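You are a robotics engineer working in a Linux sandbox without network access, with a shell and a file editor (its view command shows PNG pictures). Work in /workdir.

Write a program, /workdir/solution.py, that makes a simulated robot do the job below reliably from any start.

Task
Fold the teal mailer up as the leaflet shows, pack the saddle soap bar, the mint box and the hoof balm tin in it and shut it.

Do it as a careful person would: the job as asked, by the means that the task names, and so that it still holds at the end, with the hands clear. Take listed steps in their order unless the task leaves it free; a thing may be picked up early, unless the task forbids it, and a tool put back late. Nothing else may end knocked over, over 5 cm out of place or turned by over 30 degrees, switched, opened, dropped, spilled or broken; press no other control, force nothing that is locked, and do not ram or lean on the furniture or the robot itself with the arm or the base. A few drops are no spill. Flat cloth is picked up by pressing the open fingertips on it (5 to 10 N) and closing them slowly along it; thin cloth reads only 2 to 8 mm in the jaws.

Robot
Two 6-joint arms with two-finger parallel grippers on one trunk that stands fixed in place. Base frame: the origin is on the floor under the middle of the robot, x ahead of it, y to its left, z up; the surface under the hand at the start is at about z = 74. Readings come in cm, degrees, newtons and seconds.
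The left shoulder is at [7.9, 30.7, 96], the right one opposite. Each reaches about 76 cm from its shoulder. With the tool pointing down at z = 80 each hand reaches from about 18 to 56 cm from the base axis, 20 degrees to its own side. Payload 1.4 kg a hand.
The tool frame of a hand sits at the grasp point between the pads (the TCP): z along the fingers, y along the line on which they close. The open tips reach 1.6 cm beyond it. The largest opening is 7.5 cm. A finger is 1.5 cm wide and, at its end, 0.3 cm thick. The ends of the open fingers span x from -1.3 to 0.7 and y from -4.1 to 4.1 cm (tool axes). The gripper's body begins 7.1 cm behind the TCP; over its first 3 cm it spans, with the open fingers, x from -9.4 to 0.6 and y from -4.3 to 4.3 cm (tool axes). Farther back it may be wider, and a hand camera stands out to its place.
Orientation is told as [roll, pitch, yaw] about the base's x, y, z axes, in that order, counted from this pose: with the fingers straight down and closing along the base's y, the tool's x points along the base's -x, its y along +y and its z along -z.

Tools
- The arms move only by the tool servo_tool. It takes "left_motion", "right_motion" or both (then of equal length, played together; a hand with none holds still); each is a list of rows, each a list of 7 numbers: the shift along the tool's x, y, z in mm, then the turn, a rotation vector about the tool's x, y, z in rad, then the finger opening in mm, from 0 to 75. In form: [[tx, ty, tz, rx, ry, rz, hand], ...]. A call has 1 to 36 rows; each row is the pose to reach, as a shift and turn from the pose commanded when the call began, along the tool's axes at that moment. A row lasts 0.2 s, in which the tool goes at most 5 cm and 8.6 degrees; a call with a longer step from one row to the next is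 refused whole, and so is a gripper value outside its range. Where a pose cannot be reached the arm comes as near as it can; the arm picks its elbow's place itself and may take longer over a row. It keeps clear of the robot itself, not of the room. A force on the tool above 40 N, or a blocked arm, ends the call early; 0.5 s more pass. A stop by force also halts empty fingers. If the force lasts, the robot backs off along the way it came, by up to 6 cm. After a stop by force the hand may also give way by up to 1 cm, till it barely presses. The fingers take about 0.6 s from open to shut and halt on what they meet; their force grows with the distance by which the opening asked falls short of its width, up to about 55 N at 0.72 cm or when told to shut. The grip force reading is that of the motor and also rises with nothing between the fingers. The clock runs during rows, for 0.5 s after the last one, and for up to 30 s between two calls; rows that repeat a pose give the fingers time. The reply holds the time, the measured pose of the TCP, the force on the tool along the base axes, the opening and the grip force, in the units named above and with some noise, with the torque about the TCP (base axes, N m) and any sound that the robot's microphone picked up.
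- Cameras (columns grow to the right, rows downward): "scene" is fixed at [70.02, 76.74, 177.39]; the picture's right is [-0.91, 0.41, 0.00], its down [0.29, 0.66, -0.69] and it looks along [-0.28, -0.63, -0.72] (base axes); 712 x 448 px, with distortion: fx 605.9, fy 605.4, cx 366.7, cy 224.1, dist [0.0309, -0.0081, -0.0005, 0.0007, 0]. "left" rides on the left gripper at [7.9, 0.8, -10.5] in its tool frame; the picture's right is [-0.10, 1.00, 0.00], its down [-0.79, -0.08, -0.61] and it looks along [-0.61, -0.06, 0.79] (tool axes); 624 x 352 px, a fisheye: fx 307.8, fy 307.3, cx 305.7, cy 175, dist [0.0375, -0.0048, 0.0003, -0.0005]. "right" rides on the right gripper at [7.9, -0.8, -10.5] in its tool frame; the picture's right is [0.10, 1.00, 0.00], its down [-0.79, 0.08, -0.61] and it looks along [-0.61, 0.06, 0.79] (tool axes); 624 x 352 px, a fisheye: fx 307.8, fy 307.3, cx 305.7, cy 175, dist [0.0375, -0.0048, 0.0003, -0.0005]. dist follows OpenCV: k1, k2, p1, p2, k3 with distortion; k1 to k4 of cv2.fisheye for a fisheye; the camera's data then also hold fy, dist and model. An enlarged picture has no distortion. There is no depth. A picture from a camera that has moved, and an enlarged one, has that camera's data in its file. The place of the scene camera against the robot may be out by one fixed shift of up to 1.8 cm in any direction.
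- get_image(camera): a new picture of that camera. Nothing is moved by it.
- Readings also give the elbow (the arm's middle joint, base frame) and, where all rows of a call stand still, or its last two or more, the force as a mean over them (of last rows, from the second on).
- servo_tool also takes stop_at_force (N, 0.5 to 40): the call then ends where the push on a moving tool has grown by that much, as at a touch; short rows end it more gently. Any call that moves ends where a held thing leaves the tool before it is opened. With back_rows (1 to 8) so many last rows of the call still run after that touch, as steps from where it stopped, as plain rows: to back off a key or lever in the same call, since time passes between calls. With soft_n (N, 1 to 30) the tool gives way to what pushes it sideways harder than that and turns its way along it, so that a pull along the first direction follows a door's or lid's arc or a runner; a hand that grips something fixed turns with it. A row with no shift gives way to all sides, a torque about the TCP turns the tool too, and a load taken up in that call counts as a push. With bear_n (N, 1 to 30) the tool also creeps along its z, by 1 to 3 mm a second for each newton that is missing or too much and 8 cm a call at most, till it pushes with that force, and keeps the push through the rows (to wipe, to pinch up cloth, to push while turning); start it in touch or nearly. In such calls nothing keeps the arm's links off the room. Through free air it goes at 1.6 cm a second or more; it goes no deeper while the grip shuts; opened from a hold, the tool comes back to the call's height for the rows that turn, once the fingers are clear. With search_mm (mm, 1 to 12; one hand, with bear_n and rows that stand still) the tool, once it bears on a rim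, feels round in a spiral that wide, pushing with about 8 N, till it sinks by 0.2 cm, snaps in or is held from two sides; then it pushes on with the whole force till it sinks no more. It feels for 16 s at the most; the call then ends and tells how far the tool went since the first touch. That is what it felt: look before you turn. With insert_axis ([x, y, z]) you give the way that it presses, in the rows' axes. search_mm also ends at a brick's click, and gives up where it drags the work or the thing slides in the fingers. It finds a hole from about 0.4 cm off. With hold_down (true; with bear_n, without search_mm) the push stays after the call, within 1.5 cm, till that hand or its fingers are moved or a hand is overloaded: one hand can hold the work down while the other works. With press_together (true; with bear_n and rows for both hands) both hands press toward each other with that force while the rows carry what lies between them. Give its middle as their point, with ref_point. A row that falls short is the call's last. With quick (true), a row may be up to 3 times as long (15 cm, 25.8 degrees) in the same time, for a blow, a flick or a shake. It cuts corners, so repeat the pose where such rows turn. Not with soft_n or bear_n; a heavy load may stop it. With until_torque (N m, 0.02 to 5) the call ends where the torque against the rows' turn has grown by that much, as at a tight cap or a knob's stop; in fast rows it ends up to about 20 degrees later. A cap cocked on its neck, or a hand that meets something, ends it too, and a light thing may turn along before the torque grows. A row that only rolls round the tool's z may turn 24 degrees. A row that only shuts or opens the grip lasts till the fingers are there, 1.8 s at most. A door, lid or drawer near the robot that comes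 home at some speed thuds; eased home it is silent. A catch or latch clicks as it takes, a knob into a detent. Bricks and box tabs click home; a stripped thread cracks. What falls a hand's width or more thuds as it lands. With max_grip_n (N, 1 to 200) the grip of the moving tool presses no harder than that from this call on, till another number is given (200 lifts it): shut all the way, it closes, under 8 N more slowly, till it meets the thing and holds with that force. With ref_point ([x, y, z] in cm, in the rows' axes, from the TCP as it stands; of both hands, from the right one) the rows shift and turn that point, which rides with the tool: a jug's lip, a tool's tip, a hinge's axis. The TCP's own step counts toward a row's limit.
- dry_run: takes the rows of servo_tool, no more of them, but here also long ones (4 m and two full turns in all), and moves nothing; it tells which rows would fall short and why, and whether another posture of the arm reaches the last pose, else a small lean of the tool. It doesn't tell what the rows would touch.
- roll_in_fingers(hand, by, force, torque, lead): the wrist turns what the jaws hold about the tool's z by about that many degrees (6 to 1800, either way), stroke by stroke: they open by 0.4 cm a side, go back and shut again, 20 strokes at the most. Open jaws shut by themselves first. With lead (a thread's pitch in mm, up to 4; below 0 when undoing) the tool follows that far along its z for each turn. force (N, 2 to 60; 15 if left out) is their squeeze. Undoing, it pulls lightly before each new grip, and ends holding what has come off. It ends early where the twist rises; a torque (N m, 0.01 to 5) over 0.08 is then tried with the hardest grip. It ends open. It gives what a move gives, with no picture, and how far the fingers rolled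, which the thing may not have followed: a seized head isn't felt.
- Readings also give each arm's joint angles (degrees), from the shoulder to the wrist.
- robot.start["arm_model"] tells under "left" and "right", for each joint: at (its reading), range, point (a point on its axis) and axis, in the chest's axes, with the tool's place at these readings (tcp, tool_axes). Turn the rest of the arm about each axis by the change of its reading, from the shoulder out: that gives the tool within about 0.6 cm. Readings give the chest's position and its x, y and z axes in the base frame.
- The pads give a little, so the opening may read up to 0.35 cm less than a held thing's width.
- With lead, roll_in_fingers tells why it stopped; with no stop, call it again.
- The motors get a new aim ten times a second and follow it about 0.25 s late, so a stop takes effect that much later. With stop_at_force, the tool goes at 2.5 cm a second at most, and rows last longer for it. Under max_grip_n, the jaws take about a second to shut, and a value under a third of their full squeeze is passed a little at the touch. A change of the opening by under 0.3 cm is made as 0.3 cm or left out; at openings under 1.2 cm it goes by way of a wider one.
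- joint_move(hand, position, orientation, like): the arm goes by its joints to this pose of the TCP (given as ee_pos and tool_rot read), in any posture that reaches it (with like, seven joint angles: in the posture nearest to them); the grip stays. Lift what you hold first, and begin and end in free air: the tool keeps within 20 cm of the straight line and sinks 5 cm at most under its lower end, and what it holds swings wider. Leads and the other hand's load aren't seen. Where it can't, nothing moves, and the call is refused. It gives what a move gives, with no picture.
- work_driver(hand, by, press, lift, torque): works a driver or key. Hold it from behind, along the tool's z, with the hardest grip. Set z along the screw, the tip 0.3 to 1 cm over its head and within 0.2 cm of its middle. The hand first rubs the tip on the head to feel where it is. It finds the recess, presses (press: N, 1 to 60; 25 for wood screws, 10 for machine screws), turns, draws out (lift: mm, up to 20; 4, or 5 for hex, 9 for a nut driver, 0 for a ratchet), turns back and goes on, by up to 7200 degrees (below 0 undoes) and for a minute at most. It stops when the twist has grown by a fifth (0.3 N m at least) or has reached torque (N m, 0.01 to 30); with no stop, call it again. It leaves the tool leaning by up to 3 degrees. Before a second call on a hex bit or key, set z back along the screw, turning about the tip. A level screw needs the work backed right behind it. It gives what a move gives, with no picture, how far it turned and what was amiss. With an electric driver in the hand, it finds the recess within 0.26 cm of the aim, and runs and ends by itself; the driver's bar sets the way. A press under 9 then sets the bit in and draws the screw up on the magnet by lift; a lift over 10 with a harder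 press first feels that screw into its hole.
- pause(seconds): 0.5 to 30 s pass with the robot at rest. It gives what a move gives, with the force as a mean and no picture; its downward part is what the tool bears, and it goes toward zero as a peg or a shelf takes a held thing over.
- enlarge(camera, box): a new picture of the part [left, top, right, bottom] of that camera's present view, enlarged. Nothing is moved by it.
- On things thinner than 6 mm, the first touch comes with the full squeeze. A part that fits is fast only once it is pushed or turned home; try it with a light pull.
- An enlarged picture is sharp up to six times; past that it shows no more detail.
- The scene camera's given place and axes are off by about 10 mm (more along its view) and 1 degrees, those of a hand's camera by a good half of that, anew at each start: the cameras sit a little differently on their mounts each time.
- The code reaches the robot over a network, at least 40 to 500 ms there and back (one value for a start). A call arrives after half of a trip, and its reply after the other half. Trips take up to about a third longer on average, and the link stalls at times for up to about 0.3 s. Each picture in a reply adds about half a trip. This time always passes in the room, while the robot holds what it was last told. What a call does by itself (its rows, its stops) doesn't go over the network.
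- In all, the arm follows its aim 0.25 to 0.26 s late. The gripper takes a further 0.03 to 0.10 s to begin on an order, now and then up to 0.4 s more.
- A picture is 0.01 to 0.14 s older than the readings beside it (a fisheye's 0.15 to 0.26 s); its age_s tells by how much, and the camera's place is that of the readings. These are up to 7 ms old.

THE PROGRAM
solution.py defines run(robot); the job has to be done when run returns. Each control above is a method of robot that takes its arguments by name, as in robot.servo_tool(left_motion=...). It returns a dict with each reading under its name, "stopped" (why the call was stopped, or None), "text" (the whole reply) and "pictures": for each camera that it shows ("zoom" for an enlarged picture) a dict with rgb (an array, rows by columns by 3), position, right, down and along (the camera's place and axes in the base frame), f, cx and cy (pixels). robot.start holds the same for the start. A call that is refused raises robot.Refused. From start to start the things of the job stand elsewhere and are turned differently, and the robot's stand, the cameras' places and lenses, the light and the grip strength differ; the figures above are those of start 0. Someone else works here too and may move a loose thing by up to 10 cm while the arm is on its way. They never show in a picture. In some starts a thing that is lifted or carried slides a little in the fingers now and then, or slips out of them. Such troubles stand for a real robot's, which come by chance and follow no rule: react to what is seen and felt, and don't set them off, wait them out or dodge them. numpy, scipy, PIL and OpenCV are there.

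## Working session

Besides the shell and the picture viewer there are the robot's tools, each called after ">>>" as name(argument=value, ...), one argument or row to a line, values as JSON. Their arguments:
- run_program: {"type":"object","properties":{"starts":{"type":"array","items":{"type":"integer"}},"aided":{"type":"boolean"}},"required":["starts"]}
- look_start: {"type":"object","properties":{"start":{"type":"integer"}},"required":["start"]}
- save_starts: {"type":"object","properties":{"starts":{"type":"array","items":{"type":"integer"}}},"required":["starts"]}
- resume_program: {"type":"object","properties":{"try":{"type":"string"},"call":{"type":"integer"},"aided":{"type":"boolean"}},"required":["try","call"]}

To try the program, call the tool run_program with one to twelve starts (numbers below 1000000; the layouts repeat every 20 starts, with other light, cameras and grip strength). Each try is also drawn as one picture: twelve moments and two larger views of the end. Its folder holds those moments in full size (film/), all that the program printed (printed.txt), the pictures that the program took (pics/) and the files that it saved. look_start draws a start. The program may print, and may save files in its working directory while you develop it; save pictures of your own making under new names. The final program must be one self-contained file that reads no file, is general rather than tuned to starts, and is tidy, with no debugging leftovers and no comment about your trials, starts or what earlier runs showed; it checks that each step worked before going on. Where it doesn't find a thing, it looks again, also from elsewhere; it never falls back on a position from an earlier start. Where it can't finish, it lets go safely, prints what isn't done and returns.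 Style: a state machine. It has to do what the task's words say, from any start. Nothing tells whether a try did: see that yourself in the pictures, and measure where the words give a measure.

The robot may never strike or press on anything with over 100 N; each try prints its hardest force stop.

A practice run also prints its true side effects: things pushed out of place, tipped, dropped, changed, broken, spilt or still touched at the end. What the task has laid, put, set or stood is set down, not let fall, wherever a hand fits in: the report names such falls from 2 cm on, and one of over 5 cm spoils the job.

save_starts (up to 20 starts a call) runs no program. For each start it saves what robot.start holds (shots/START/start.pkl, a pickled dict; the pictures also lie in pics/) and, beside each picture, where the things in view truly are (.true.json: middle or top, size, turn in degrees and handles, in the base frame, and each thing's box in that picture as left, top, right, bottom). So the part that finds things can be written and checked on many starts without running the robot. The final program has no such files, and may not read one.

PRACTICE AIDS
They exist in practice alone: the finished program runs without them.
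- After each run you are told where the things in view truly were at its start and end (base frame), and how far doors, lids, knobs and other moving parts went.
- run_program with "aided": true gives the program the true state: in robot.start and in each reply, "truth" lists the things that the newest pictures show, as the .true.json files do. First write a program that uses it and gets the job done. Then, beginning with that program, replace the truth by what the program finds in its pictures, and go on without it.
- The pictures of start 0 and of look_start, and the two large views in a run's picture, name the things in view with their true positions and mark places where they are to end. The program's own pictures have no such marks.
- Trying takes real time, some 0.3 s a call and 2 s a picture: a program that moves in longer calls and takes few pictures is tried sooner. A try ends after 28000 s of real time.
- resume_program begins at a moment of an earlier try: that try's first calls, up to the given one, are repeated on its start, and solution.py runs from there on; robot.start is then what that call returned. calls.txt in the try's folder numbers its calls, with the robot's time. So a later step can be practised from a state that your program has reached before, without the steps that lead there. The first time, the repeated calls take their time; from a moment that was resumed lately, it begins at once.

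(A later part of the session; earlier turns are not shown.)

```bash
cd /workdir; wc -l src/*.py dev/*.py
```

```text
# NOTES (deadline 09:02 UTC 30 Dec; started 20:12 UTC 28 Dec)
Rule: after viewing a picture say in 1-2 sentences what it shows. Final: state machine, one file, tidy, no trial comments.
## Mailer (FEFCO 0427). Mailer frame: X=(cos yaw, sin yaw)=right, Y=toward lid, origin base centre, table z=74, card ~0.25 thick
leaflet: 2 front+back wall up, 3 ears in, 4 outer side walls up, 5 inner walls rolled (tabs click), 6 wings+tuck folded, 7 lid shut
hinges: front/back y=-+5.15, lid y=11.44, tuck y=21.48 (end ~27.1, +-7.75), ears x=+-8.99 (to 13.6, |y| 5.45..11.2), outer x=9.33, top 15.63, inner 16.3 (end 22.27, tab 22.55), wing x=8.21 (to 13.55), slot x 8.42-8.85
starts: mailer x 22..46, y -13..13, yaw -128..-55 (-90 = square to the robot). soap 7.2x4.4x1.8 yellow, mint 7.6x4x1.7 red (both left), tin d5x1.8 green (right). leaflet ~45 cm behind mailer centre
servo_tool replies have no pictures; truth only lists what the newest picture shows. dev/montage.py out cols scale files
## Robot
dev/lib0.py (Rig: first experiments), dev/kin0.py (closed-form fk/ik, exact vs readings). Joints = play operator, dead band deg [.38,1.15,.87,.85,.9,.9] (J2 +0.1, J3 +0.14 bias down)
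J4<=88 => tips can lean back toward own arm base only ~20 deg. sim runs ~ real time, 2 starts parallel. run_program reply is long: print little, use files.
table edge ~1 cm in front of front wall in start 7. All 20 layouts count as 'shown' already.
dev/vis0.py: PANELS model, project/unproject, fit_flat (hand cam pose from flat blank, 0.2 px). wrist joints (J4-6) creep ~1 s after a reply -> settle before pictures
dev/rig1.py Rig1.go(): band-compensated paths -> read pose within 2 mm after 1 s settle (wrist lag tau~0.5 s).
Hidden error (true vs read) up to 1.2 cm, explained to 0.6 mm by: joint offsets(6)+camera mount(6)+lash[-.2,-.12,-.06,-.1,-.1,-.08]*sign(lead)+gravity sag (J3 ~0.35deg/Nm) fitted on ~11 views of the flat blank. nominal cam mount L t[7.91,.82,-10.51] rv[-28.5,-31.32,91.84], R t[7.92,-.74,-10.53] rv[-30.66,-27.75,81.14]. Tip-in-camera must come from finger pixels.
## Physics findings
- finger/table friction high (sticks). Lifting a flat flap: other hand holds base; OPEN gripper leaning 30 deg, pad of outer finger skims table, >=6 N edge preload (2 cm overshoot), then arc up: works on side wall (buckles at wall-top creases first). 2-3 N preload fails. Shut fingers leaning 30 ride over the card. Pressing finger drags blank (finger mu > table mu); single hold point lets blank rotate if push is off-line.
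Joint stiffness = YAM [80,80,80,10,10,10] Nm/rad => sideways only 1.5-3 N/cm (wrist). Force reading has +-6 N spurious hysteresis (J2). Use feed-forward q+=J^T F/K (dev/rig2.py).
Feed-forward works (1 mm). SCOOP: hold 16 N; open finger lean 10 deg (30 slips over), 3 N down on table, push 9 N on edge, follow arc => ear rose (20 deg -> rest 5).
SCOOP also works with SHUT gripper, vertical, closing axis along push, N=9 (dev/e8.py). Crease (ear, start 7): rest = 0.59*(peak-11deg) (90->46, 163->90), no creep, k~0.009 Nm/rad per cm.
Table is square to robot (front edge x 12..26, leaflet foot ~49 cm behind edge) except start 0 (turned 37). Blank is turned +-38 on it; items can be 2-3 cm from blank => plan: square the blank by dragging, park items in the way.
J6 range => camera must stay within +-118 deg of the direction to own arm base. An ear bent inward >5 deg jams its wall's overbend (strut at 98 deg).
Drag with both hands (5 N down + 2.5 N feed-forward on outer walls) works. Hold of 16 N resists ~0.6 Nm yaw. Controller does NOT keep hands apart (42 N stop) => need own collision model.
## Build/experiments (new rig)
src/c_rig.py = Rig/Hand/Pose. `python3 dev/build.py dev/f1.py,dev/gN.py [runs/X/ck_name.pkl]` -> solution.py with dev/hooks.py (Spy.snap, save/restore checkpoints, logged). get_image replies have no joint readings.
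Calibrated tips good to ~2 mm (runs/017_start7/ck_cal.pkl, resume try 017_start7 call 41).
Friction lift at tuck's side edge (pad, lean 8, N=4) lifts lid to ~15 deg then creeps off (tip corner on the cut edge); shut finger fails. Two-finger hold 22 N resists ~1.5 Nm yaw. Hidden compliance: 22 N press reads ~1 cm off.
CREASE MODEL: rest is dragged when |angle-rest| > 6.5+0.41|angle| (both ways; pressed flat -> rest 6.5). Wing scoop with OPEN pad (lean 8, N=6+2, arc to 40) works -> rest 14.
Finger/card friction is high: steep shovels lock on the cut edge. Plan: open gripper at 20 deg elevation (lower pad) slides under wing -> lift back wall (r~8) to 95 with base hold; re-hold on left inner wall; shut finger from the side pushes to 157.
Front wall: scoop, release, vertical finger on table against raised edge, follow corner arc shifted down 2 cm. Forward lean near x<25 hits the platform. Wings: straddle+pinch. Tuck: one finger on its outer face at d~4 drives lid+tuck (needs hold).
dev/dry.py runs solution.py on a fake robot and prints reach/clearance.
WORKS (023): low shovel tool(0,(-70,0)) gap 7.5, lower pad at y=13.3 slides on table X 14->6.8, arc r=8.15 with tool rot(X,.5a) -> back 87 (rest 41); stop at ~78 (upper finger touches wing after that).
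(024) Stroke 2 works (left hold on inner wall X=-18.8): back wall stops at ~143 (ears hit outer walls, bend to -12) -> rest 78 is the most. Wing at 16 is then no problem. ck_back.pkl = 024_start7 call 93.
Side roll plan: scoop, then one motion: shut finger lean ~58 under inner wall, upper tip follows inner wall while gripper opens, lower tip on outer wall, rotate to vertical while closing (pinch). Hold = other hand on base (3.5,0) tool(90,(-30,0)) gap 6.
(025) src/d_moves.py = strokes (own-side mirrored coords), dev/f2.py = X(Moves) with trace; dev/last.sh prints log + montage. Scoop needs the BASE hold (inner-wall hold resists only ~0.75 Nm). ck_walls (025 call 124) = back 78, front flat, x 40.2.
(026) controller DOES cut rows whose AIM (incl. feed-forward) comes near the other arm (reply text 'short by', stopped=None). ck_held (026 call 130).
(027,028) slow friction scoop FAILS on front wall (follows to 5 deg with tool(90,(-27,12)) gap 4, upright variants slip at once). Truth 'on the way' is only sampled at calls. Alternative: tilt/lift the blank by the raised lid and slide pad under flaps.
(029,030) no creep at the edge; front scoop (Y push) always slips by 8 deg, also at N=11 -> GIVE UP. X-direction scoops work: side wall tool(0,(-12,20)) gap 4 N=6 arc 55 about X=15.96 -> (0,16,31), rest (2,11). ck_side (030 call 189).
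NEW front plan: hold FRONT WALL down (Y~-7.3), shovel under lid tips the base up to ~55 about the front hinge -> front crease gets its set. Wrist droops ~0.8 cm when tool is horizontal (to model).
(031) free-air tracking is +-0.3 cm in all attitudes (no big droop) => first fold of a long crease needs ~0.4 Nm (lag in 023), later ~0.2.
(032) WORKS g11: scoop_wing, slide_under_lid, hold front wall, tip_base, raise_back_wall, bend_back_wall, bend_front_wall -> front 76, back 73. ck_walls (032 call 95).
(033,034) PLATFORM keep-out really: x<17.3 for z<85 (camera centre x>=19.6 or z>=87.7), arm base columns r 6.5. A cut row ends the call and the commanded pose stays there -> rig must re-sync (plan: joint_move to standby after a Setback).
(035) ears work (front 94, back 80). CREASES HAVE A FRICTION BAND ~16 deg wide: wall rests 76 from above, 60 from below; ear fold pushes the walls out -> re-push them after the last ear. Side scoop must be off the tab (Y=2.8).
(036) re-push of walls, side scoop (Y=2.8) and raise_side WORK (ck_raised 036 call 143). Ears do NOT stop the outer wall: roll needs ~zero net X force. Inner crease takes 90 first, then the top crease.
(037) roll with s=4 tracks well but ends top 53/inner 123, no click. Crease = plateau moment ~0.9 N cm/cm beyond 15 deg (weaker inner crease takes all). Top crease must be loaded on its own (tip near corner, slide down).
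(038) s=1.5 roll: top reaches 64 then is blocked (ear corners, walls at 70-76 -> need walls >=82). Testing harder overbend of front/back walls.
(039) hard press on back wall: 8N 139, 15N 143, 23N 149, 31N 155 (ears bend out to -49, rest -32) -> wall rests 92. Front stroke needs >=5 N feed-forward (3 N failed). ck_back (039 call 94).
(040) DWELL matters: holding ~8 s adds +7.5 deg to rest. Front: 8 N at r 5.9 -> 146 -> rest 87 (ears -9); 16 N -> 161 -> rest 96 (ears -41).
(041) hold at X=16.5 failed (blank pivoted). Two-finger holds load one finger only unless tilt is right (tilt stiffness ~25-40 Nm/rad with stuck tips) -> design holds as SINGLE POINT with push line through it, or use big r (12) on the lid for low force.
(042) J5 motor sticks out 9 cm from wrist (dev/body.py); any touch of wrist/forearm with the card = 'arm blocked' stop. Base hold is strong because card-table contact is at the panel corners (mu~0.37*N*10cm) even with a single finger.
(043) CLASP (pinch front wall, 18 N down) is a rock-solid hold for ears/scoop and keeps clear of the lid. ck_upright (043 call 124): front 89, back 92, right ears 97/94. Roll needs forward lean 35 to clear wing/lid.
(044) raise_side sweeps the raised wing (inner wall's path |Y|<4.83) and pushes the back wall out to 76-79; top crease then stops at 70-77, no click. Wing must be <=0 or back wall leaning out while the inner wall passes over.
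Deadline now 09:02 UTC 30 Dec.
   178 src/a_base.py
   492 src/b_model.py
   159 src/c_rig.py
   452 src/d_moves.py
   126 src/e_items.py
   479 src/f_job.py
    24 dev/body.py
     8 dev/build.py
     9 dev/cks.py
    16 dev/col.py
    62 dev/dry.py
    68 dev/dry2.py
    18 dev/e1.py
    24 dev/e2.py
     9 dev/e3.py
    22 dev/e4.py
    28 dev/e5.py
    13 dev/e6.py
    27 dev/e7.py
    30 dev/e8.py
    48 dev/e9.py
    10 dev/est.py
    38 dev/f1.py
    24 dev/f2.py
    11 dev/fi.py
     9 dev/fi2.py
     7 dev/fv.py
    13 dev/g1.py
     7 dev/g10.py
    12 dev/g11.py
     8 dev/g12.py
     8 dev/g13.py
     4 dev/g14.py
    28 dev/g15.py
    17 dev/g16.py
    14 dev/g17.py
    12 dev/g18.py
    12 dev/g19.py
    18 dev/g2.py
     6 dev/g20.py
    25 dev/g21.py
    10 dev/g22.py
    20 dev/g23.py
    10 dev/g24.py
     5 dev/g25.py
    10 dev/g26.py
     6 dev/g27.py
    19 dev/g28.py
    19 dev/g29.py
    18 dev/g3.py
    10 dev/g30.py
     6 dev/g31.py
    25 dev/g32.py
    21 dev/g33.py
     9 dev/g34.py
    11 dev/g35.py
     9 dev/g36.py
    14 dev/g37.py
    12 dev/g38.py
     7 dev/g39.py
    16 dev/g4.py
     8 dev/g5.py
     9 dev/g6.py
    13 dev/g7.py
    18 dev/g8.py
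    17 dev/g9.py
    21 dev/gr.py
    59 dev/hooks.py
    11 dev/k1.py
    21 dev/kin0.py
    23 dev/lab.py
    16 dev/lay.py
    58 dev/lib0.py
     6 dev/lk.py
    15 dev/montage.py
    21 dev/o.py
    31 dev/range.py
     3 dev/reach.py
    21 dev/recs.py
    18 dev/rect.py
    35 dev/rig1.py
    53 dev/rig2.py
    11 dev/starts.py
    23 dev/sum.py
     7 dev/t1.py
    20 dev/top.py
    84 dev/vis0.py
    89 dev/w.py
    15 dev/x0.py
    19 dev/x1.py
  3577 total
```

```bash
cd /workdir; cat src/d_moves.py
```

```text
# ---------------------------------------------------------------- strokes

NO_PUSH = np.zeros(3)
OUTER_PAD = vec(0, -3.75, 1.6)
CORNER = vec(0.7, 0, 1.6)
SQUARE = Mailer({'x': 38.5, 'y': 0, 'yaw': -90})
STRADDLE = tool(90, (-30, 0))
HELD_SLOPE = 80     # of the lid while a hand holds it
SET_TIME = 7        # s for which a crease is held bent, so that it springs back less


def swing(out, up, angle):
    """A flap's direction and its normal, once it is turned by angle from out toward up."""
    return cosd(angle) * out + sind(angle) * up, cosd(angle) * up - sind(angle) * out


def steps(first, last, step):
    return np.linspace(first, last, 1 + int(np.ceil(abs(last - first) / step)))


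class Moves:
    """The strokes that fold the card. Their poses are told in the mailer's frame as for the right hand,
    by the place of the tool's point that does the work, and are mirrored for the left hand."""

    def __init__(self, rig, mailer):
        self.rig, self.mailer = rig, mailer

    def placed(self, hand, pose, mailer=None):
        mailer, side = mailer or self.mailer, SIDE[hand]
        mirror, at = vec(side, 1, 1), pose.at * vec(1, side, 1)
        R = mailer.R @ (mirror[:, None] * pose.R * vec(1, side, 1))
        return Pose(mailer.world(mirror * pose.tip) - R @ (at - TIP), R, pose.gap, mailer.R @ (mirror * pose.push), at)

    def go(self, hand, *poses, **options):
        self.rig.move({hand: [self.placed(hand, pose) for pose in poses]}, **options)

    def where(self, hand):
        pose = self.rig.at(hand)
        return self.mailer.local(pose.tip + pose.R @ (self.rig.hands[hand].pose.at - TIP)) * vec(SIDE[hand], 1, 1)

    def shut(self, hand, force=200):
        """Shuts the jaws where they are and gives the width that they hold."""
        self.rig.move({hand: [self.rig.hands[hand].pose._replace(gap=0)]}, speed=4, rest=3, max_grip_n=force)
        return self.rig.at(hand).gap

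    def pinch(self, hand, what):
        """Shuts the jaws on one layer of card, once the hand has got to where it was sent."""
        if np.linalg.norm(self.rig.at(hand).tip - self.rig.hands[hand].pose.tip) > 1.8 or not 0.05 < self.shut(hand) < 0.7:
            raise Setback(f'the {what} is not in the fingers')

    def hold(self, hand, x, y, force=22, above=5, lean=(-38, 0), brace=0.0):
        """Presses the fingertips on card that lies flat; brace is the share that pushes toward the other hand."""
        def pose(z, push=0):
            return Pose(vec(x, y, z), tool(90, lean), 0, -push * vec(brace, 0, 1))

        self.go(hand, pose(above))
        self.go(hand, pose(1.2), pose(0.4), pose(0.4, force), speed=1.2, rest=1)

    def clasp(self, hand, x=4.0, force=18, height=1.8, opening=5.5):
        """Pinches the front wall, which holds it upright, and presses the mailer down by it."""
        def pose(away, gap, push=0):
            return Pose(vec(x, -HALF_DEPTH, height) - away * STRADDLE[:, 2], STRADDLE, gap, -push * EZ)

        self.go(hand, pose(9, opening))
        self.go(hand, pose(0, opening), pose(0, 2), speed=1.2)
        self.pinch(hand, 'front wall')
        self.go(hand, pose(0, 0, force), rest=1)

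    def tilt(self, hand, angle=5):
        """Rolls the clasped mailer toward this hand, so that its far side flap lifts; gives the pose before."""
        before, turn = self.rig.hands[hand].pose, rot(self.mailer.R[:, 1], SIDE[hand] * angle)
        pivot = self.mailer.world(SIDE[hand] * HALF_WIDTH * EX)
        self.rig.move({hand: [before._replace(push=NO_PUSH), Pose(pivot + turn @ (before.tip - pivot), turn @ before.R)]},
                      turn=2, rest=1)
        return before

    def unclasp(self, hand):
        pose = self.rig.hands[hand].pose._replace(push=NO_PUSH)
        free = pose._replace(gap=5)
        self.rig.move({hand: [pose, free, free, free._replace(tip=free.tip - 9 * free.R[:, 2])]}, speed=1.5)

    def let_go(self, hand, rise=5):
        pose = self.rig.hands[hand].pose._replace(push=NO_PUSH)
        self.rig.move({hand: [pose, pose._replace(tip=pose.tip + rise * EZ)]})

    def drag(self, goal, spots):
        """Slides the mailer to goal under both hands' fingertips, each on the handiest of the spots on its side."""
        way = [self.mailer.toward(goal, part) for part in np.linspace(0, 1, 5)]

        def press(hand, spot, mailer, z=CARD, force=0, pull=NO_PUSH):
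            R = self.placed(hand, Pose(EX, tool(80, (-24, 4))), SQUARE).R
            return Pose(mailer.world(vec(SIDE[hand] * spot[0], spot[1], z)), R, 0, pull - force * EZ)

        def handiness(hand, spot):
            poses = [press(hand, spot, mailer) for mailer in way]
            return min(self.rig.hands[hand].ease(*poses), 25, *(2 * (-SIDE[hand] * pose.tip[1]) + 10 for pose in poses))

        chosen = {hand: max(spots, key=lambda spot: handiness(hand, spot)) for hand in HANDS}

        def run(*stages, **options):
            self.rig.move({hand: [press(hand, spot, *stage) for stage in stages] for hand, spot in chosen.items()},
                          **options)

        def pulled(hand, spot):
            pull = 2.5 * unit(press(hand, spot, way[-1]).tip - press(hand, spot, way[0]).tip)
            return [press(hand, spot, mailer, CARD, 5, pull) for mailer in way]

        def lags():
            return np.array([arm.pose.tip - self.rig.at(hand).tip for hand, arm in self.rig.hands.items()]) * vec(1, 1, 0)

        run((way[0], 14), (way[0], 4), speed=3)
        run((way[0], 1.2), (way[0], CARD), (way[0], CARD, 5), speed=1, rest=1)
        landing = lags()
        self.rig.move({hand: pulled(hand, spot) for hand, spot in chosen.items()}, speed=0.7, turn=2, rest=2)
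        for _ in range(4):
            if np.abs(lags() - landing).max() > 0.35:
                self.rig.move({hand: [arm.pose._replace(push=arm.pose.push + 2 * lag)]
                               for (hand, arm), lag in zip(self.rig.hands.items(), lags() - landing)}, rest=2)
        self.mailer = way[-1]
        run((way[-1], CARD), (way[-1], 12), speed=2)

    def drag_by_wall(self, hand, goal):
        """Slides the mailer to goal by its front wall."""
        self.clasp(hand, force=2, height=3, opening=4)
        held = self.rig.hands[hand].pose
        tip, R = self.mailer.local(held.tip), self.mailer.R.T @ held.R
        way = [self.mailer.toward(goal, part) for part in np.linspace(0, 1, 5)]
        self.rig.move({hand: [held._replace(tip=mailer.world(tip), R=mailer.R @ R) for mailer in way]},
                      speed=0.7, turn=2, rest=2)
        self.mailer = way[-1]
        self.unclasp(hand)

    def scoop(self, hand, hinge, length, lean, peak, press=7):
        """Presses a pad against a flat flap's cut edge and carries that edge up along its arc."""
        def pose(place, push=NO_PUSH):
            return Pose(place, tool(0, lean), 3.5, push, TIP - 1.75 * EY)

        def arc(angle):
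            push = -press * swing(EX, EZ, angle / 2)[0] + min(angle / 6, 1.5) * EZ
            return pose(hinge + length * swing(EX, EZ, angle)[0], push)

        landing = hinge + (length + 0.7) * EX
        self.go(hand, pose(landing + 3 * EZ))
        self.go(hand, pose(landing + EZ), pose(landing + 0.2 * EZ), pose(landing + 0.2 * EZ, -3 * EZ),
                speed=0.6, rest=2)
        hinge = hinge + self.where(hand)[2] * EZ
        self.go(hand, pose(arc(0).tip, -2 * EX - 3 * EZ), pose(arc(0).tip, -press * EX - 3 * EZ), arc(0), speed=0.3)
        for angle in steps(16, peak + 26, 5):
            self.go(hand, arc(angle), speed=0.3, rest=1)
            out, _, up = self.where(hand) - hinge
            if up > length * sind(peak) or np.hypot(out, up) < length - 2:
                break
        self.go(hand, pose(arc(peak).tip), pose(landing + 0.7 * EX + up * EZ), speed=1)
        return np.hypot(out, up) > length - 2

    def scoop_wing(self, hand):
        return self.scoop(hand, vec(WING_HINGE, 17.2, 0), WING_END - WING_HINGE, (-10, 15), 24)

    @staticmethod
    def shovel(hinge, angle, push=0.0, x=6.8):
        """The lower pad under the lid, which is raised by angle about the crease at Y = hinge."""
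        along, normal = swing(EY, EZ, angle)
        R = rot(EX, angle / 3) @ rot(EZ, -12) @ tool(0, (-70 - min(angle / 6, 5), 0))
        return Pose(vec(x, hinge, 0.3) + (13.3 - hinge) * along, R, 7.5, push * normal, OUTER_PAD)

    def slide_under_lid(self, hand):
        start, end = self.shovel(0, 0, x=14.5), self.shovel(0, 0, x=6.5)
        self.go(hand, Pose(vec(18, 13, 6), tool(0, (-35, 15)), 7.5), start._replace(tip=start.tip + vec(1, 0, 4)))
        self.go(hand, start, start._replace(push=-EZ), speed=1, rest=1)
        self.go(hand, end._replace(push=-EZ - 2 * EX), speed=0.7, rest=1)

    def tip_base(self, hand):
        """With the front wall held down, raises all the rest and so breaks the front crease."""
        self.go(hand, *(self.shovel(-HALF_DEPTH, angle, min(angle / 4, 2)) for angle in steps(0, 56, 4)),
                speed=1.4, rest=2)
        self.go(hand, *(self.shovel(-HALF_DEPTH, angle) for angle in steps(56, 0, 7)), speed=2.4)

    def raise_back_wall(self, hand):
        self.go(hand, *(self.shovel(HALF_DEPTH, angle, min(angle / 2, 3.5)) for angle in steps(0, 74, 5)),
                speed=0.8, rest=2)
        self.go(hand, *(self.shovel(HALF_DEPTH, angle) for angle in steps(70, 25, 15)),
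                self.shovel(HALF_DEPTH, 25, x=17), speed=1.8)

    def bend_back_wall(self, hand, press=15):
        """Takes the raised lid in the jaws and carries it forward and down, upright as it is. That sets the
        back wall upright and leaves the lid leaning back, out of the way."""
        def pose(wall, lid, gap, push=NO_PUSH, away=0.0):
            R = rot(EX, max(lid, 70) - 90) @ tool(90, (-64, 0))
            foot, up = vec(6.8, HALF_DEPTH, CARD / 2), swing(EY, EZ, wall)[0]
            tip = foot + HEIGHT * up + 3.7 * swing(EY, EZ, lid)[0] + max(gap - CARD, 0) / 2 * R[:, 1] - away * R[:, 2]
            return Pose(foot + 4 * up, R, gap, push, TIP + R.T @ (foot + 4 * up - tip))

        def carry(wall, force):
            return pose(wall, 75, 0, force * swing(EY, EZ, wall + 15)[1])

        start = min(self.mailer['back'] + self.mailer['lid'] / 4, 76) - 16
        self.go(hand, self.shovel(HALF_DEPTH, start, x=17))
        self.go(hand, self.shovel(HALF_DEPTH, start), speed=1.5)
        self.go(hand, *(self.shovel(HALF_DEPTH, angle, 2.5) for angle in steps(start + 6, 76, 6)), speed=1, rest=1)
        self.go(hand, pose(82, 82, 7.5, -EY), pose(82, 82, 2, -EY), speed=1.2, rest=1)
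        self.pinch(hand, 'lid')
        self.go(hand, *(carry(wall, 7) for wall in steps(95, 140, 7)), carry(148, press), speed=0.5, rest=1)
        self.rig.wait(SET_TIME)
        self.go(hand, *(carry(wall, 0) for wall in steps(145, 100, 15)), speed=1)
        self.go(hand, pose(100, 75, 1)._replace(gap=7.5), rest=1)
        self.go(hand, pose(100, 82, 1, away=9)._replace(gap=7.5), speed=2)

    def right_back_wall(self, hand):
        """Pushes the back wall upright again after the ears have tipped it out."""
        def pose(angle, push=0.0, away=0.0):
            along, normal = swing(EY, EZ, angle)
            place = vec(7.5 + away, HALF_DEPTH, CARD / 2) + 4 * along - 0.8 * normal
            return Pose(place, tool(0, (-70, 0)), 0, push * normal)

        start = self.mailer['back'] - 15
        self.go(hand, pose(start, 0, 9), pose(start))
        self.go(hand, pose(85, 1), pose(99, 2), speed=0.8, rest=2)
        self.go(hand, pose(70), pose(70, 0, 9), speed=1.5)

    def bend_front_wall(self, hand, press=12):
        """Takes the raised edge on the finger's side, then bends the wall over with the tip till it has set."""
        hinge, rest = vec(3, -HALF_DEPTH, CARD / 2), min(self.mailer['front'], 70)

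        def pose(angle, push=5.2):
            along, normal = swing(-EY, EZ, angle)
            if angle < 80:
                place, push = hinge + (FRONT_END - HALF_DEPTH) * along - vec(0, 0.65, 2), 0.6 * push * EY
            else:
                place = hinge + 4.6 * along - np.interp(angle, (100, 150), (0.5, 0.25)) * normal
                push = push * swing(-EY, EZ, angle - 10)[1]
            return Pose(np.maximum(place, vec(-99, -99, 0.3)), tool(90, (-38, 8)), 0, push)

        first, last = pose(rest, 0), pose(72, 0)
        self.go(hand, first._replace(tip=first.tip + vec(0, -1.2, 3)), first._replace(tip=first.tip - 1.2 * EY),
                speed=1.2, rest=1)
        self.go(hand, first, *map(pose, steps(rest, 140, 6)), speed=0.7, rest=2)
        self.go(hand, pose(149, press), speed=0.7)
        self.rig.wait(SET_TIME)
        self.go(hand, *(pose(angle, 0) for angle in steps(146, 72, 12)), last._replace(tip=last.tip + 6 * EZ),
                speed=1.2)

    def fold_ear(self, hand, wall):
        """Circles the ear's hinge with the fingertip, low down, where the push tips the wall least."""
        back = 1 if wall == 'back' else -1
        up, inward = swing(back * EY, EZ, self.mailer[wall])
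        hinge = vec(EAR_HINGE, back * HALF_DEPTH, CARD / 2) + 2.0 * up
        rest = min(self.mailer[f'{hand} {wall} ear'], 40)

        def pose(angle, push=0.0, away=0.0):
            along, normal = swing(EX, inward, angle)
            R = rot(EZ, -np.interp(angle, (40, 130), (0, 20 + 20 * back))) @ tool(0, (-61, 0))
            return Pose(hinge + 3.2 * along - 0.6 * normal - away * R[:, 2], R, 0, push * normal)

        behind = pose(rest - 35)
        behind = behind._replace(tip=behind.tip + (min(rest, 0) / 25 - 0.6 - 0.6 * back) * inward)
        self.go(hand, behind._replace(tip=behind.tip - 7 * behind.R[:, 2]))
        self.go(hand, behind, speed=1.5, rest=1)
        self.go(hand, *(pose(angle, 1.6) for angle in steps(rest - 10, 160 + 8 * back, 12)), speed=0.8)
        self.rig.wait(SET_TIME / 2)
        self.go(hand, *map(pose, steps(150, 65, 20)), pose(65, 0, 8), speed=1.5)

    @staticmethod
    def side_wall(outer, inner, reach):
        """The point on the inner wall's underside at reach from its hinge, and the way into the card there,
        with the outer wall at the angle outer and the inner one at the angle inner to the table."""
        along, normal = swing(EX, EZ, inner)
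        corner = (vec(HALF_WIDTH, 0, CARD / 2) + (TOP_HINGE - HALF_WIDTH) * swing(EX, EZ, outer)[0]
                  + (INNER_HINGE - TOP_HINGE) * swing(EX, EZ, max(0.72 * outer + 0.28 * inner, min(inner - 50, 180)))[0])
        return corner + reach * along - CARD / 2 * normal, normal

    def raise_side(self, hand):
        """Slides the lower finger under the side flap while the other hand tilts the mailer, and stands it up."""
        def pose(outer, inner, push=0.0, away=0.0):
            place, normal = self.side_wall(outer, inner, 2.5)
            R = rot(EY, 68) @ tool(0, (0, 20))
            return Pose(np.maximum(place + vec(away, 0, 0), vec(-99, -99, 0.5)), R, 7.5, push * normal, OUTER_PAD)

        start = pose(0, 0, away=5)
        self.go(hand, start._replace(tip=start.tip + 4 * EZ))
        self.go(hand, start, speed=1.2)
        level = self.tilt(OTHER[hand])
        self.go(hand, pose(0, 0), speed=1, rest=1)
        self.rig.move({OTHER[hand]: [level._replace(push=NO_PUSH), level]})
        self.go(hand, *(pose(angle, 1.1 * angle, min(angle / 10, 1.2)) for angle in steps(5, 90, 8)), speed=1.1, rest=2)
        self.go(hand, pose(90, 120, 1.5), speed=1.1, rest=2)
        self.go(hand, pose(90, 100), pose(70, 80), pose(45, 55), pose(45, 55, away=5), speed=2)

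    def roll_side(self, hand):
        """One fingertip leads the inner wall over and down while the other holds the outer wall up."""
        def pose(outer, inner, load=1.0, away=0.0):
            place = self.side_wall(outer, inner, np.interp(inner, (130, 170, 215, 240), (2.2, 1.5, 1.5, 2.3)))[0]
            lean = min((270 - inner) / 2, 60)
            gap = (HALF_WIDTH + CARD / 2 - place[0]) / cosd(lean) if inner >= 150 else 3.4
            push = vec(np.interp(inner, (85, 115, 150, 180), (-1.3, -3.3, -1.8, 0.7)), 0,
                       np.interp(inner, (100, 120, 155, 225, 245), (0, -1.7, -5.5, -6, 0)))
            return Pose(place + away * EX, rot(EY, lean) @ tool(0, (0, 20)), gap, load * push, TIP + gap / 2 * EY)

        self.go(hand, pose(48, 60, 0, 4), rest=1)
        self.go(hand, pose(48, 60, 0), pose(70, 85), pose(89, 110), speed=1.2, rest=2)
        self.go(hand, *(pose(90, inner) for inner in steps(118, 235, 8)), speed=0.6, turn=4, rest=1)
        return self.where(hand)[0] < EAR_HINGE - 0.6

    def pinch_side(self, inner, lean, reach=4.6, squeeze=0.0, press=0.0):
        """The side wall between the fingers, with the inner fingertip low and the outer finger on its ridge."""
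        place, across = self.side_wall(90, inner, reach)[0], swing(EX, EZ, lean)[0]
        ridge = vec(HALF_WIDTH + CARD / 2, 0, HEIGHT + CARD / 2)
        gap = max((ridge - place) @ across, (ridge - place)[0] / cosd(lean))
        return Pose(place + gap / 2 * across, rot(EY, -lean) @ tool(0, (0, 20)), gap - squeeze, -press * EZ)

    def lock_side(self, hand, press=11, lean=16):
        """Lifts the inner wall's tab along the floor as the jaws close, then draws it down into its slot.
        Tells whether it clicked; the hand stays, and holds the mailer by this wall."""
        clicks = self.rig.clicks
        self.go(hand, self.pinch_side(238, -8, 3), self.pinch_side(240, 5, 4), self.pinch_side(243, lean),
                speed=0.6, turn=4, rest=1)
        self.go(hand, self.pinch_side(250, lean), *(self.pinch_side(inner, lean, squeeze=0.2, press=3) for inner in (258, 270)),
                speed=0.4, rest=2)
        self.go(hand, self.pinch_side(270, 0, squeeze=press / 55, press=press), turn=3, rest=4)
        return self.rig.clicks > clicks

    def straddle_side(self, hand):
        pose = self.pinch_side(238, -8, 3)
        self.go(hand, pose._replace(tip=pose.tip + 7 * EZ), rest=1)
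        self.go(hand, pose, speed=1.2)

    def on_lid(self, x, reach, ahead=0.0):
        """The point at reach from the lid's hinge and so far ahead of its inner face."""
        up, inward = swing(EY, EZ, self.mailer['back'] + self.mailer['lid'])
        hinge = vec(x, HALF_DEPTH, CARD / 2) + HEIGHT * swing(EY, EZ, self.mailer['back'])[0]
        return hinge + reach * up + ahead * inward

    def lid_turn(self, more=0.0):
        """The turn from an upright lid to the lid as it leans."""
        return rot(EX, self.mailer['back'] + self.mailer['lid'] - 90 + more)

    def holding_lid(self, slope, gap=0.0, ahead=0.0, push=0.0, press=0.0, away=0.0):
        """The fingers astride the open lid's side, with the lid at that slope."""
        R = rot(EX, max(slope, HELD_SLOPE) - 90) @ tool(90, (-66, 0))
        along, normal = swing(EY, EZ, slope)
        return Pose(self.on_lid(6.6, 0) + 5.2 * along + ahead * normal - away * R[:, 2], R, gap, push * normal - press * along)

    def clasp_lid(self, hand):
        """Takes the open lid between the fingers from the side and holds it nearly upright."""
        start = min(self.mailer['back'] + self.mailer['lid'], HELD_SLOPE)
        self.go(hand, self.holding_lid(start, 7.5, away=10))
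        self.go(hand, self.holding_lid(start, 7.5), speed=1.5)
        self.go(hand, *(self.holding_lid(slope, 4, 1.8, 2.5) for slope in steps(start, HELD_SLOPE + 8, 8)),
                self.holding_lid(HELD_SLOPE, 2), speed=1)
        self.pinch(hand, 'lid')
        self.mailer = self.mailer.but({'lid': HELD_SLOPE - self.mailer['back']})

    def stand_lid(self, hand):
        """Presses the mailer down by the clasped lid and bends that past the upright, so that it stays standing."""
        self.go(hand, self.holding_lid(HELD_SLOPE, press=6), self.holding_lid(100, push=1, press=6), speed=0.6, turn=4, rest=8)
        self.go(hand, self.holding_lid(88, press=3), self.holding_lid(88), speed=0.8, turn=4)

    def circle(self, hand, pose, hinge, axis, angle, peak, force, **options):
        """Leads a flap round its hinge along pose(angle, push). Each step starts from where the flap is felt
        to be, and the push grows where it lags. Gives the angle that it reached."""
        for _ in range(12):
            goal = min(angle + 30, peak + 4)
            self.go(hand, pose((angle + goal) / 2, force), pose(goal, force), speed=1.2, turn=6, rest=1, **options)
            wanted, found = (np.cross(axis, place - hinge) for place in (pose(goal, force).tip, self.where(hand)))
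            lag = np.degrees(np.arctan2(np.cross(found, wanted) @ axis, found @ wanted))
            angle, force = goal - lag, np.clip(force + 0.13 * lag, 1, 13)
            if angle > peak - 5:
                break
        return angle

    def fold_tuck(self, hand, peak):
        """The rear finger's pad leads the tuck flap over, then its tip bends it on and down. The other hand
        holds the lid, which still gives a little."""
        hinge, slope = self.on_lid(0.5, LID_LENGTH), self.mailer['back'] + self.mailer['lid']

        def pose(angle, push=0.0, behind=0.0, away=0.0):
            along, normal = swing(EY, EZ, slope + angle)
            R = rot(EX, np.clip(slope + angle, 85, 158) - 90) @ tool(90, (-45, 0))
            place = hinge + 3.5 * along - (behind + CARD / 2) * normal + 0.16 * push * normal[1] * EY - away * R[:, 2]
            return Pose(place, R, 4.5, push * normal, CORNER - 2.25 * EY)

        rest = min(self.mailer['tuck'], 70)
        self.go(hand, pose(rest, 0, 2.1, 7))
        self.go(hand, pose(rest, 0, 2.1), speed=1.5, rest=1)
        self.go(hand, pose(rest), *(pose(angle, 5) for angle in steps(rest + 12, 85, 10)), speed=0.5, turn=4)
        self.circle(hand, pose, hinge, EX, 85, peak, 5)
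        self.rig.wait(SET_TIME)
        self.go(hand, *map(pose, steps(peak - 10, 82, 15)), pose(82, 0, 1.5), pose(82, 0, 1.5, 7), speed=1.5)

    def fold_wing(self, hand, give, peak):
        """Circles the wing's hinge with the fingertip; at the end the lid gives way by so much."""
        turn = self.lid_turn()

        def pose(angle, push=0.0, away=0.0):
            along, normal = swing(EX, -turn[:, 1], angle)
            R = rot(turn[:, 2], -np.interp(angle, (40, 130), (8, 42))) @ tool(0, (-72, 0))
            place = self.on_lid(WING_HINGE, 5.2, -np.interp(angle, (110, 160), (0, give))) + 4 * along - 0.15 * normal
            return Pose(place - away * R[:, 2], R, 0, push * normal, CORNER)

        rest = min(self.mailer[f'{hand} wing'], 50)
        self.go(hand, pose(rest - 30, away=7))
        self.go(hand, pose(rest - 30), speed=1.5, rest=1)
        self.circle(hand, pose, self.on_lid(WING_HINGE, 5.2), -turn[:, 2], rest - 5, peak, 2.2)
        self.rig.wait(SET_TIME / 2)
        self.go(hand, *map(pose, steps(peak - 10, 65, 20)), pose(65, 0, 8), speed=1.5)

    @staticmethod
    def on_closing_lid(opening, back_from_edge=0.0):
        """A point on the lid's middle line, with the lid at that angle above the rim."""
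        return vec(0.5, HALF_DEPTH, HEIGHT + CARD / 2) + (LID_LENGTH - back_from_edge) * swing(-EY, EZ, opening)[0]

    def opening(self):
        """The lid's angle above the rim."""
        return 180 - self.mailer['back'] - self.mailer['lid']

    def take_lid(self, hand):
        """One fingertip bends the tuck flap well in and draws the lid over; then the jaws pinch the two."""
        def pose(opening, tuck, gap, push=NO_PUSH, rise=0.0):
            opening = min(opening, self.opening())
            along, normal = swing(EY, EZ, 180 - opening + tuck)
            place = self.on_closing_lid(opening) + 3.4 * along - 0.15 * normal + rise * EZ
            R = rot(EX, np.interp(opening, (35, 60, 70, 100), (25, 0, 0, 8))) @ tool(90, (-35, 0))
            return Pose(place, R, gap, push, CORNER + gap / 2 * EY)

        tuck = self.mailer['tuck']
        self.go(hand, pose(180, tuck, 6, rise=3))
        self.go(hand, pose(180, tuck, 6, rise=0.6), pose(180, tuck, 6, -1.5 * EZ), speed=0.8, rest=1)
        self.go(hand, pose(92, 103, 5.5, -3 * EZ), pose(80, 118, 5, vec(0, 0.5, -4)),
                pose(64, 124, 3.7, vec(0, 0.5, -4.5)), speed=0.4, rest=1)
        self.go(hand, pose(63, 134, 2.8, -4.5 * EZ), speed=0.3, rest=2)

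    def pressing_lid(self, opening, force, lean=-8, gap=5):
        """The rear finger on the lid."""
        place = self.on_closing_lid(opening, 3.3) + 0.15 * EZ
        return Pose(place, rot(EX, lean) @ tool(90, (-35, 0)), gap, -force * EZ, CORNER - gap / 2 * EY)

    def lower_lid(self, hand):
        """Carries the pinched tuck flap in behind the front wall, and leaves the lid under the rear finger."""
        def pinch(opening):
            R = rot(EX, 65 - opening) @ tool(90, (-35, 0))
            place = self.on_closing_lid(opening) + 3.15 * swing(EY, EZ, -opening - 23)[0]
            return Pose(place, R, 2.8, -4.5 * EZ, CORNER)

        self.go(hand, *map(pinch, steps(min(self.opening(), 60), 24, 6)), speed=0.4, turn=2.5, rest=1)
        self.go(hand, self.pressing_lid(23, 4, 36, 3.4), self.pressing_lid(21, 4, 15, 4.5), self.pressing_lid(17, 4),
                speed=0.5, turn=4)

    def press_lid(self, hand, force):
        self.go(hand, self.pressing_lid(8, 5), self.pressing_lid(0, 8), self.pressing_lid(0, force), speed=0.4)
        self.rig.wait(SET_TIME)
        self.let_go(hand)
```

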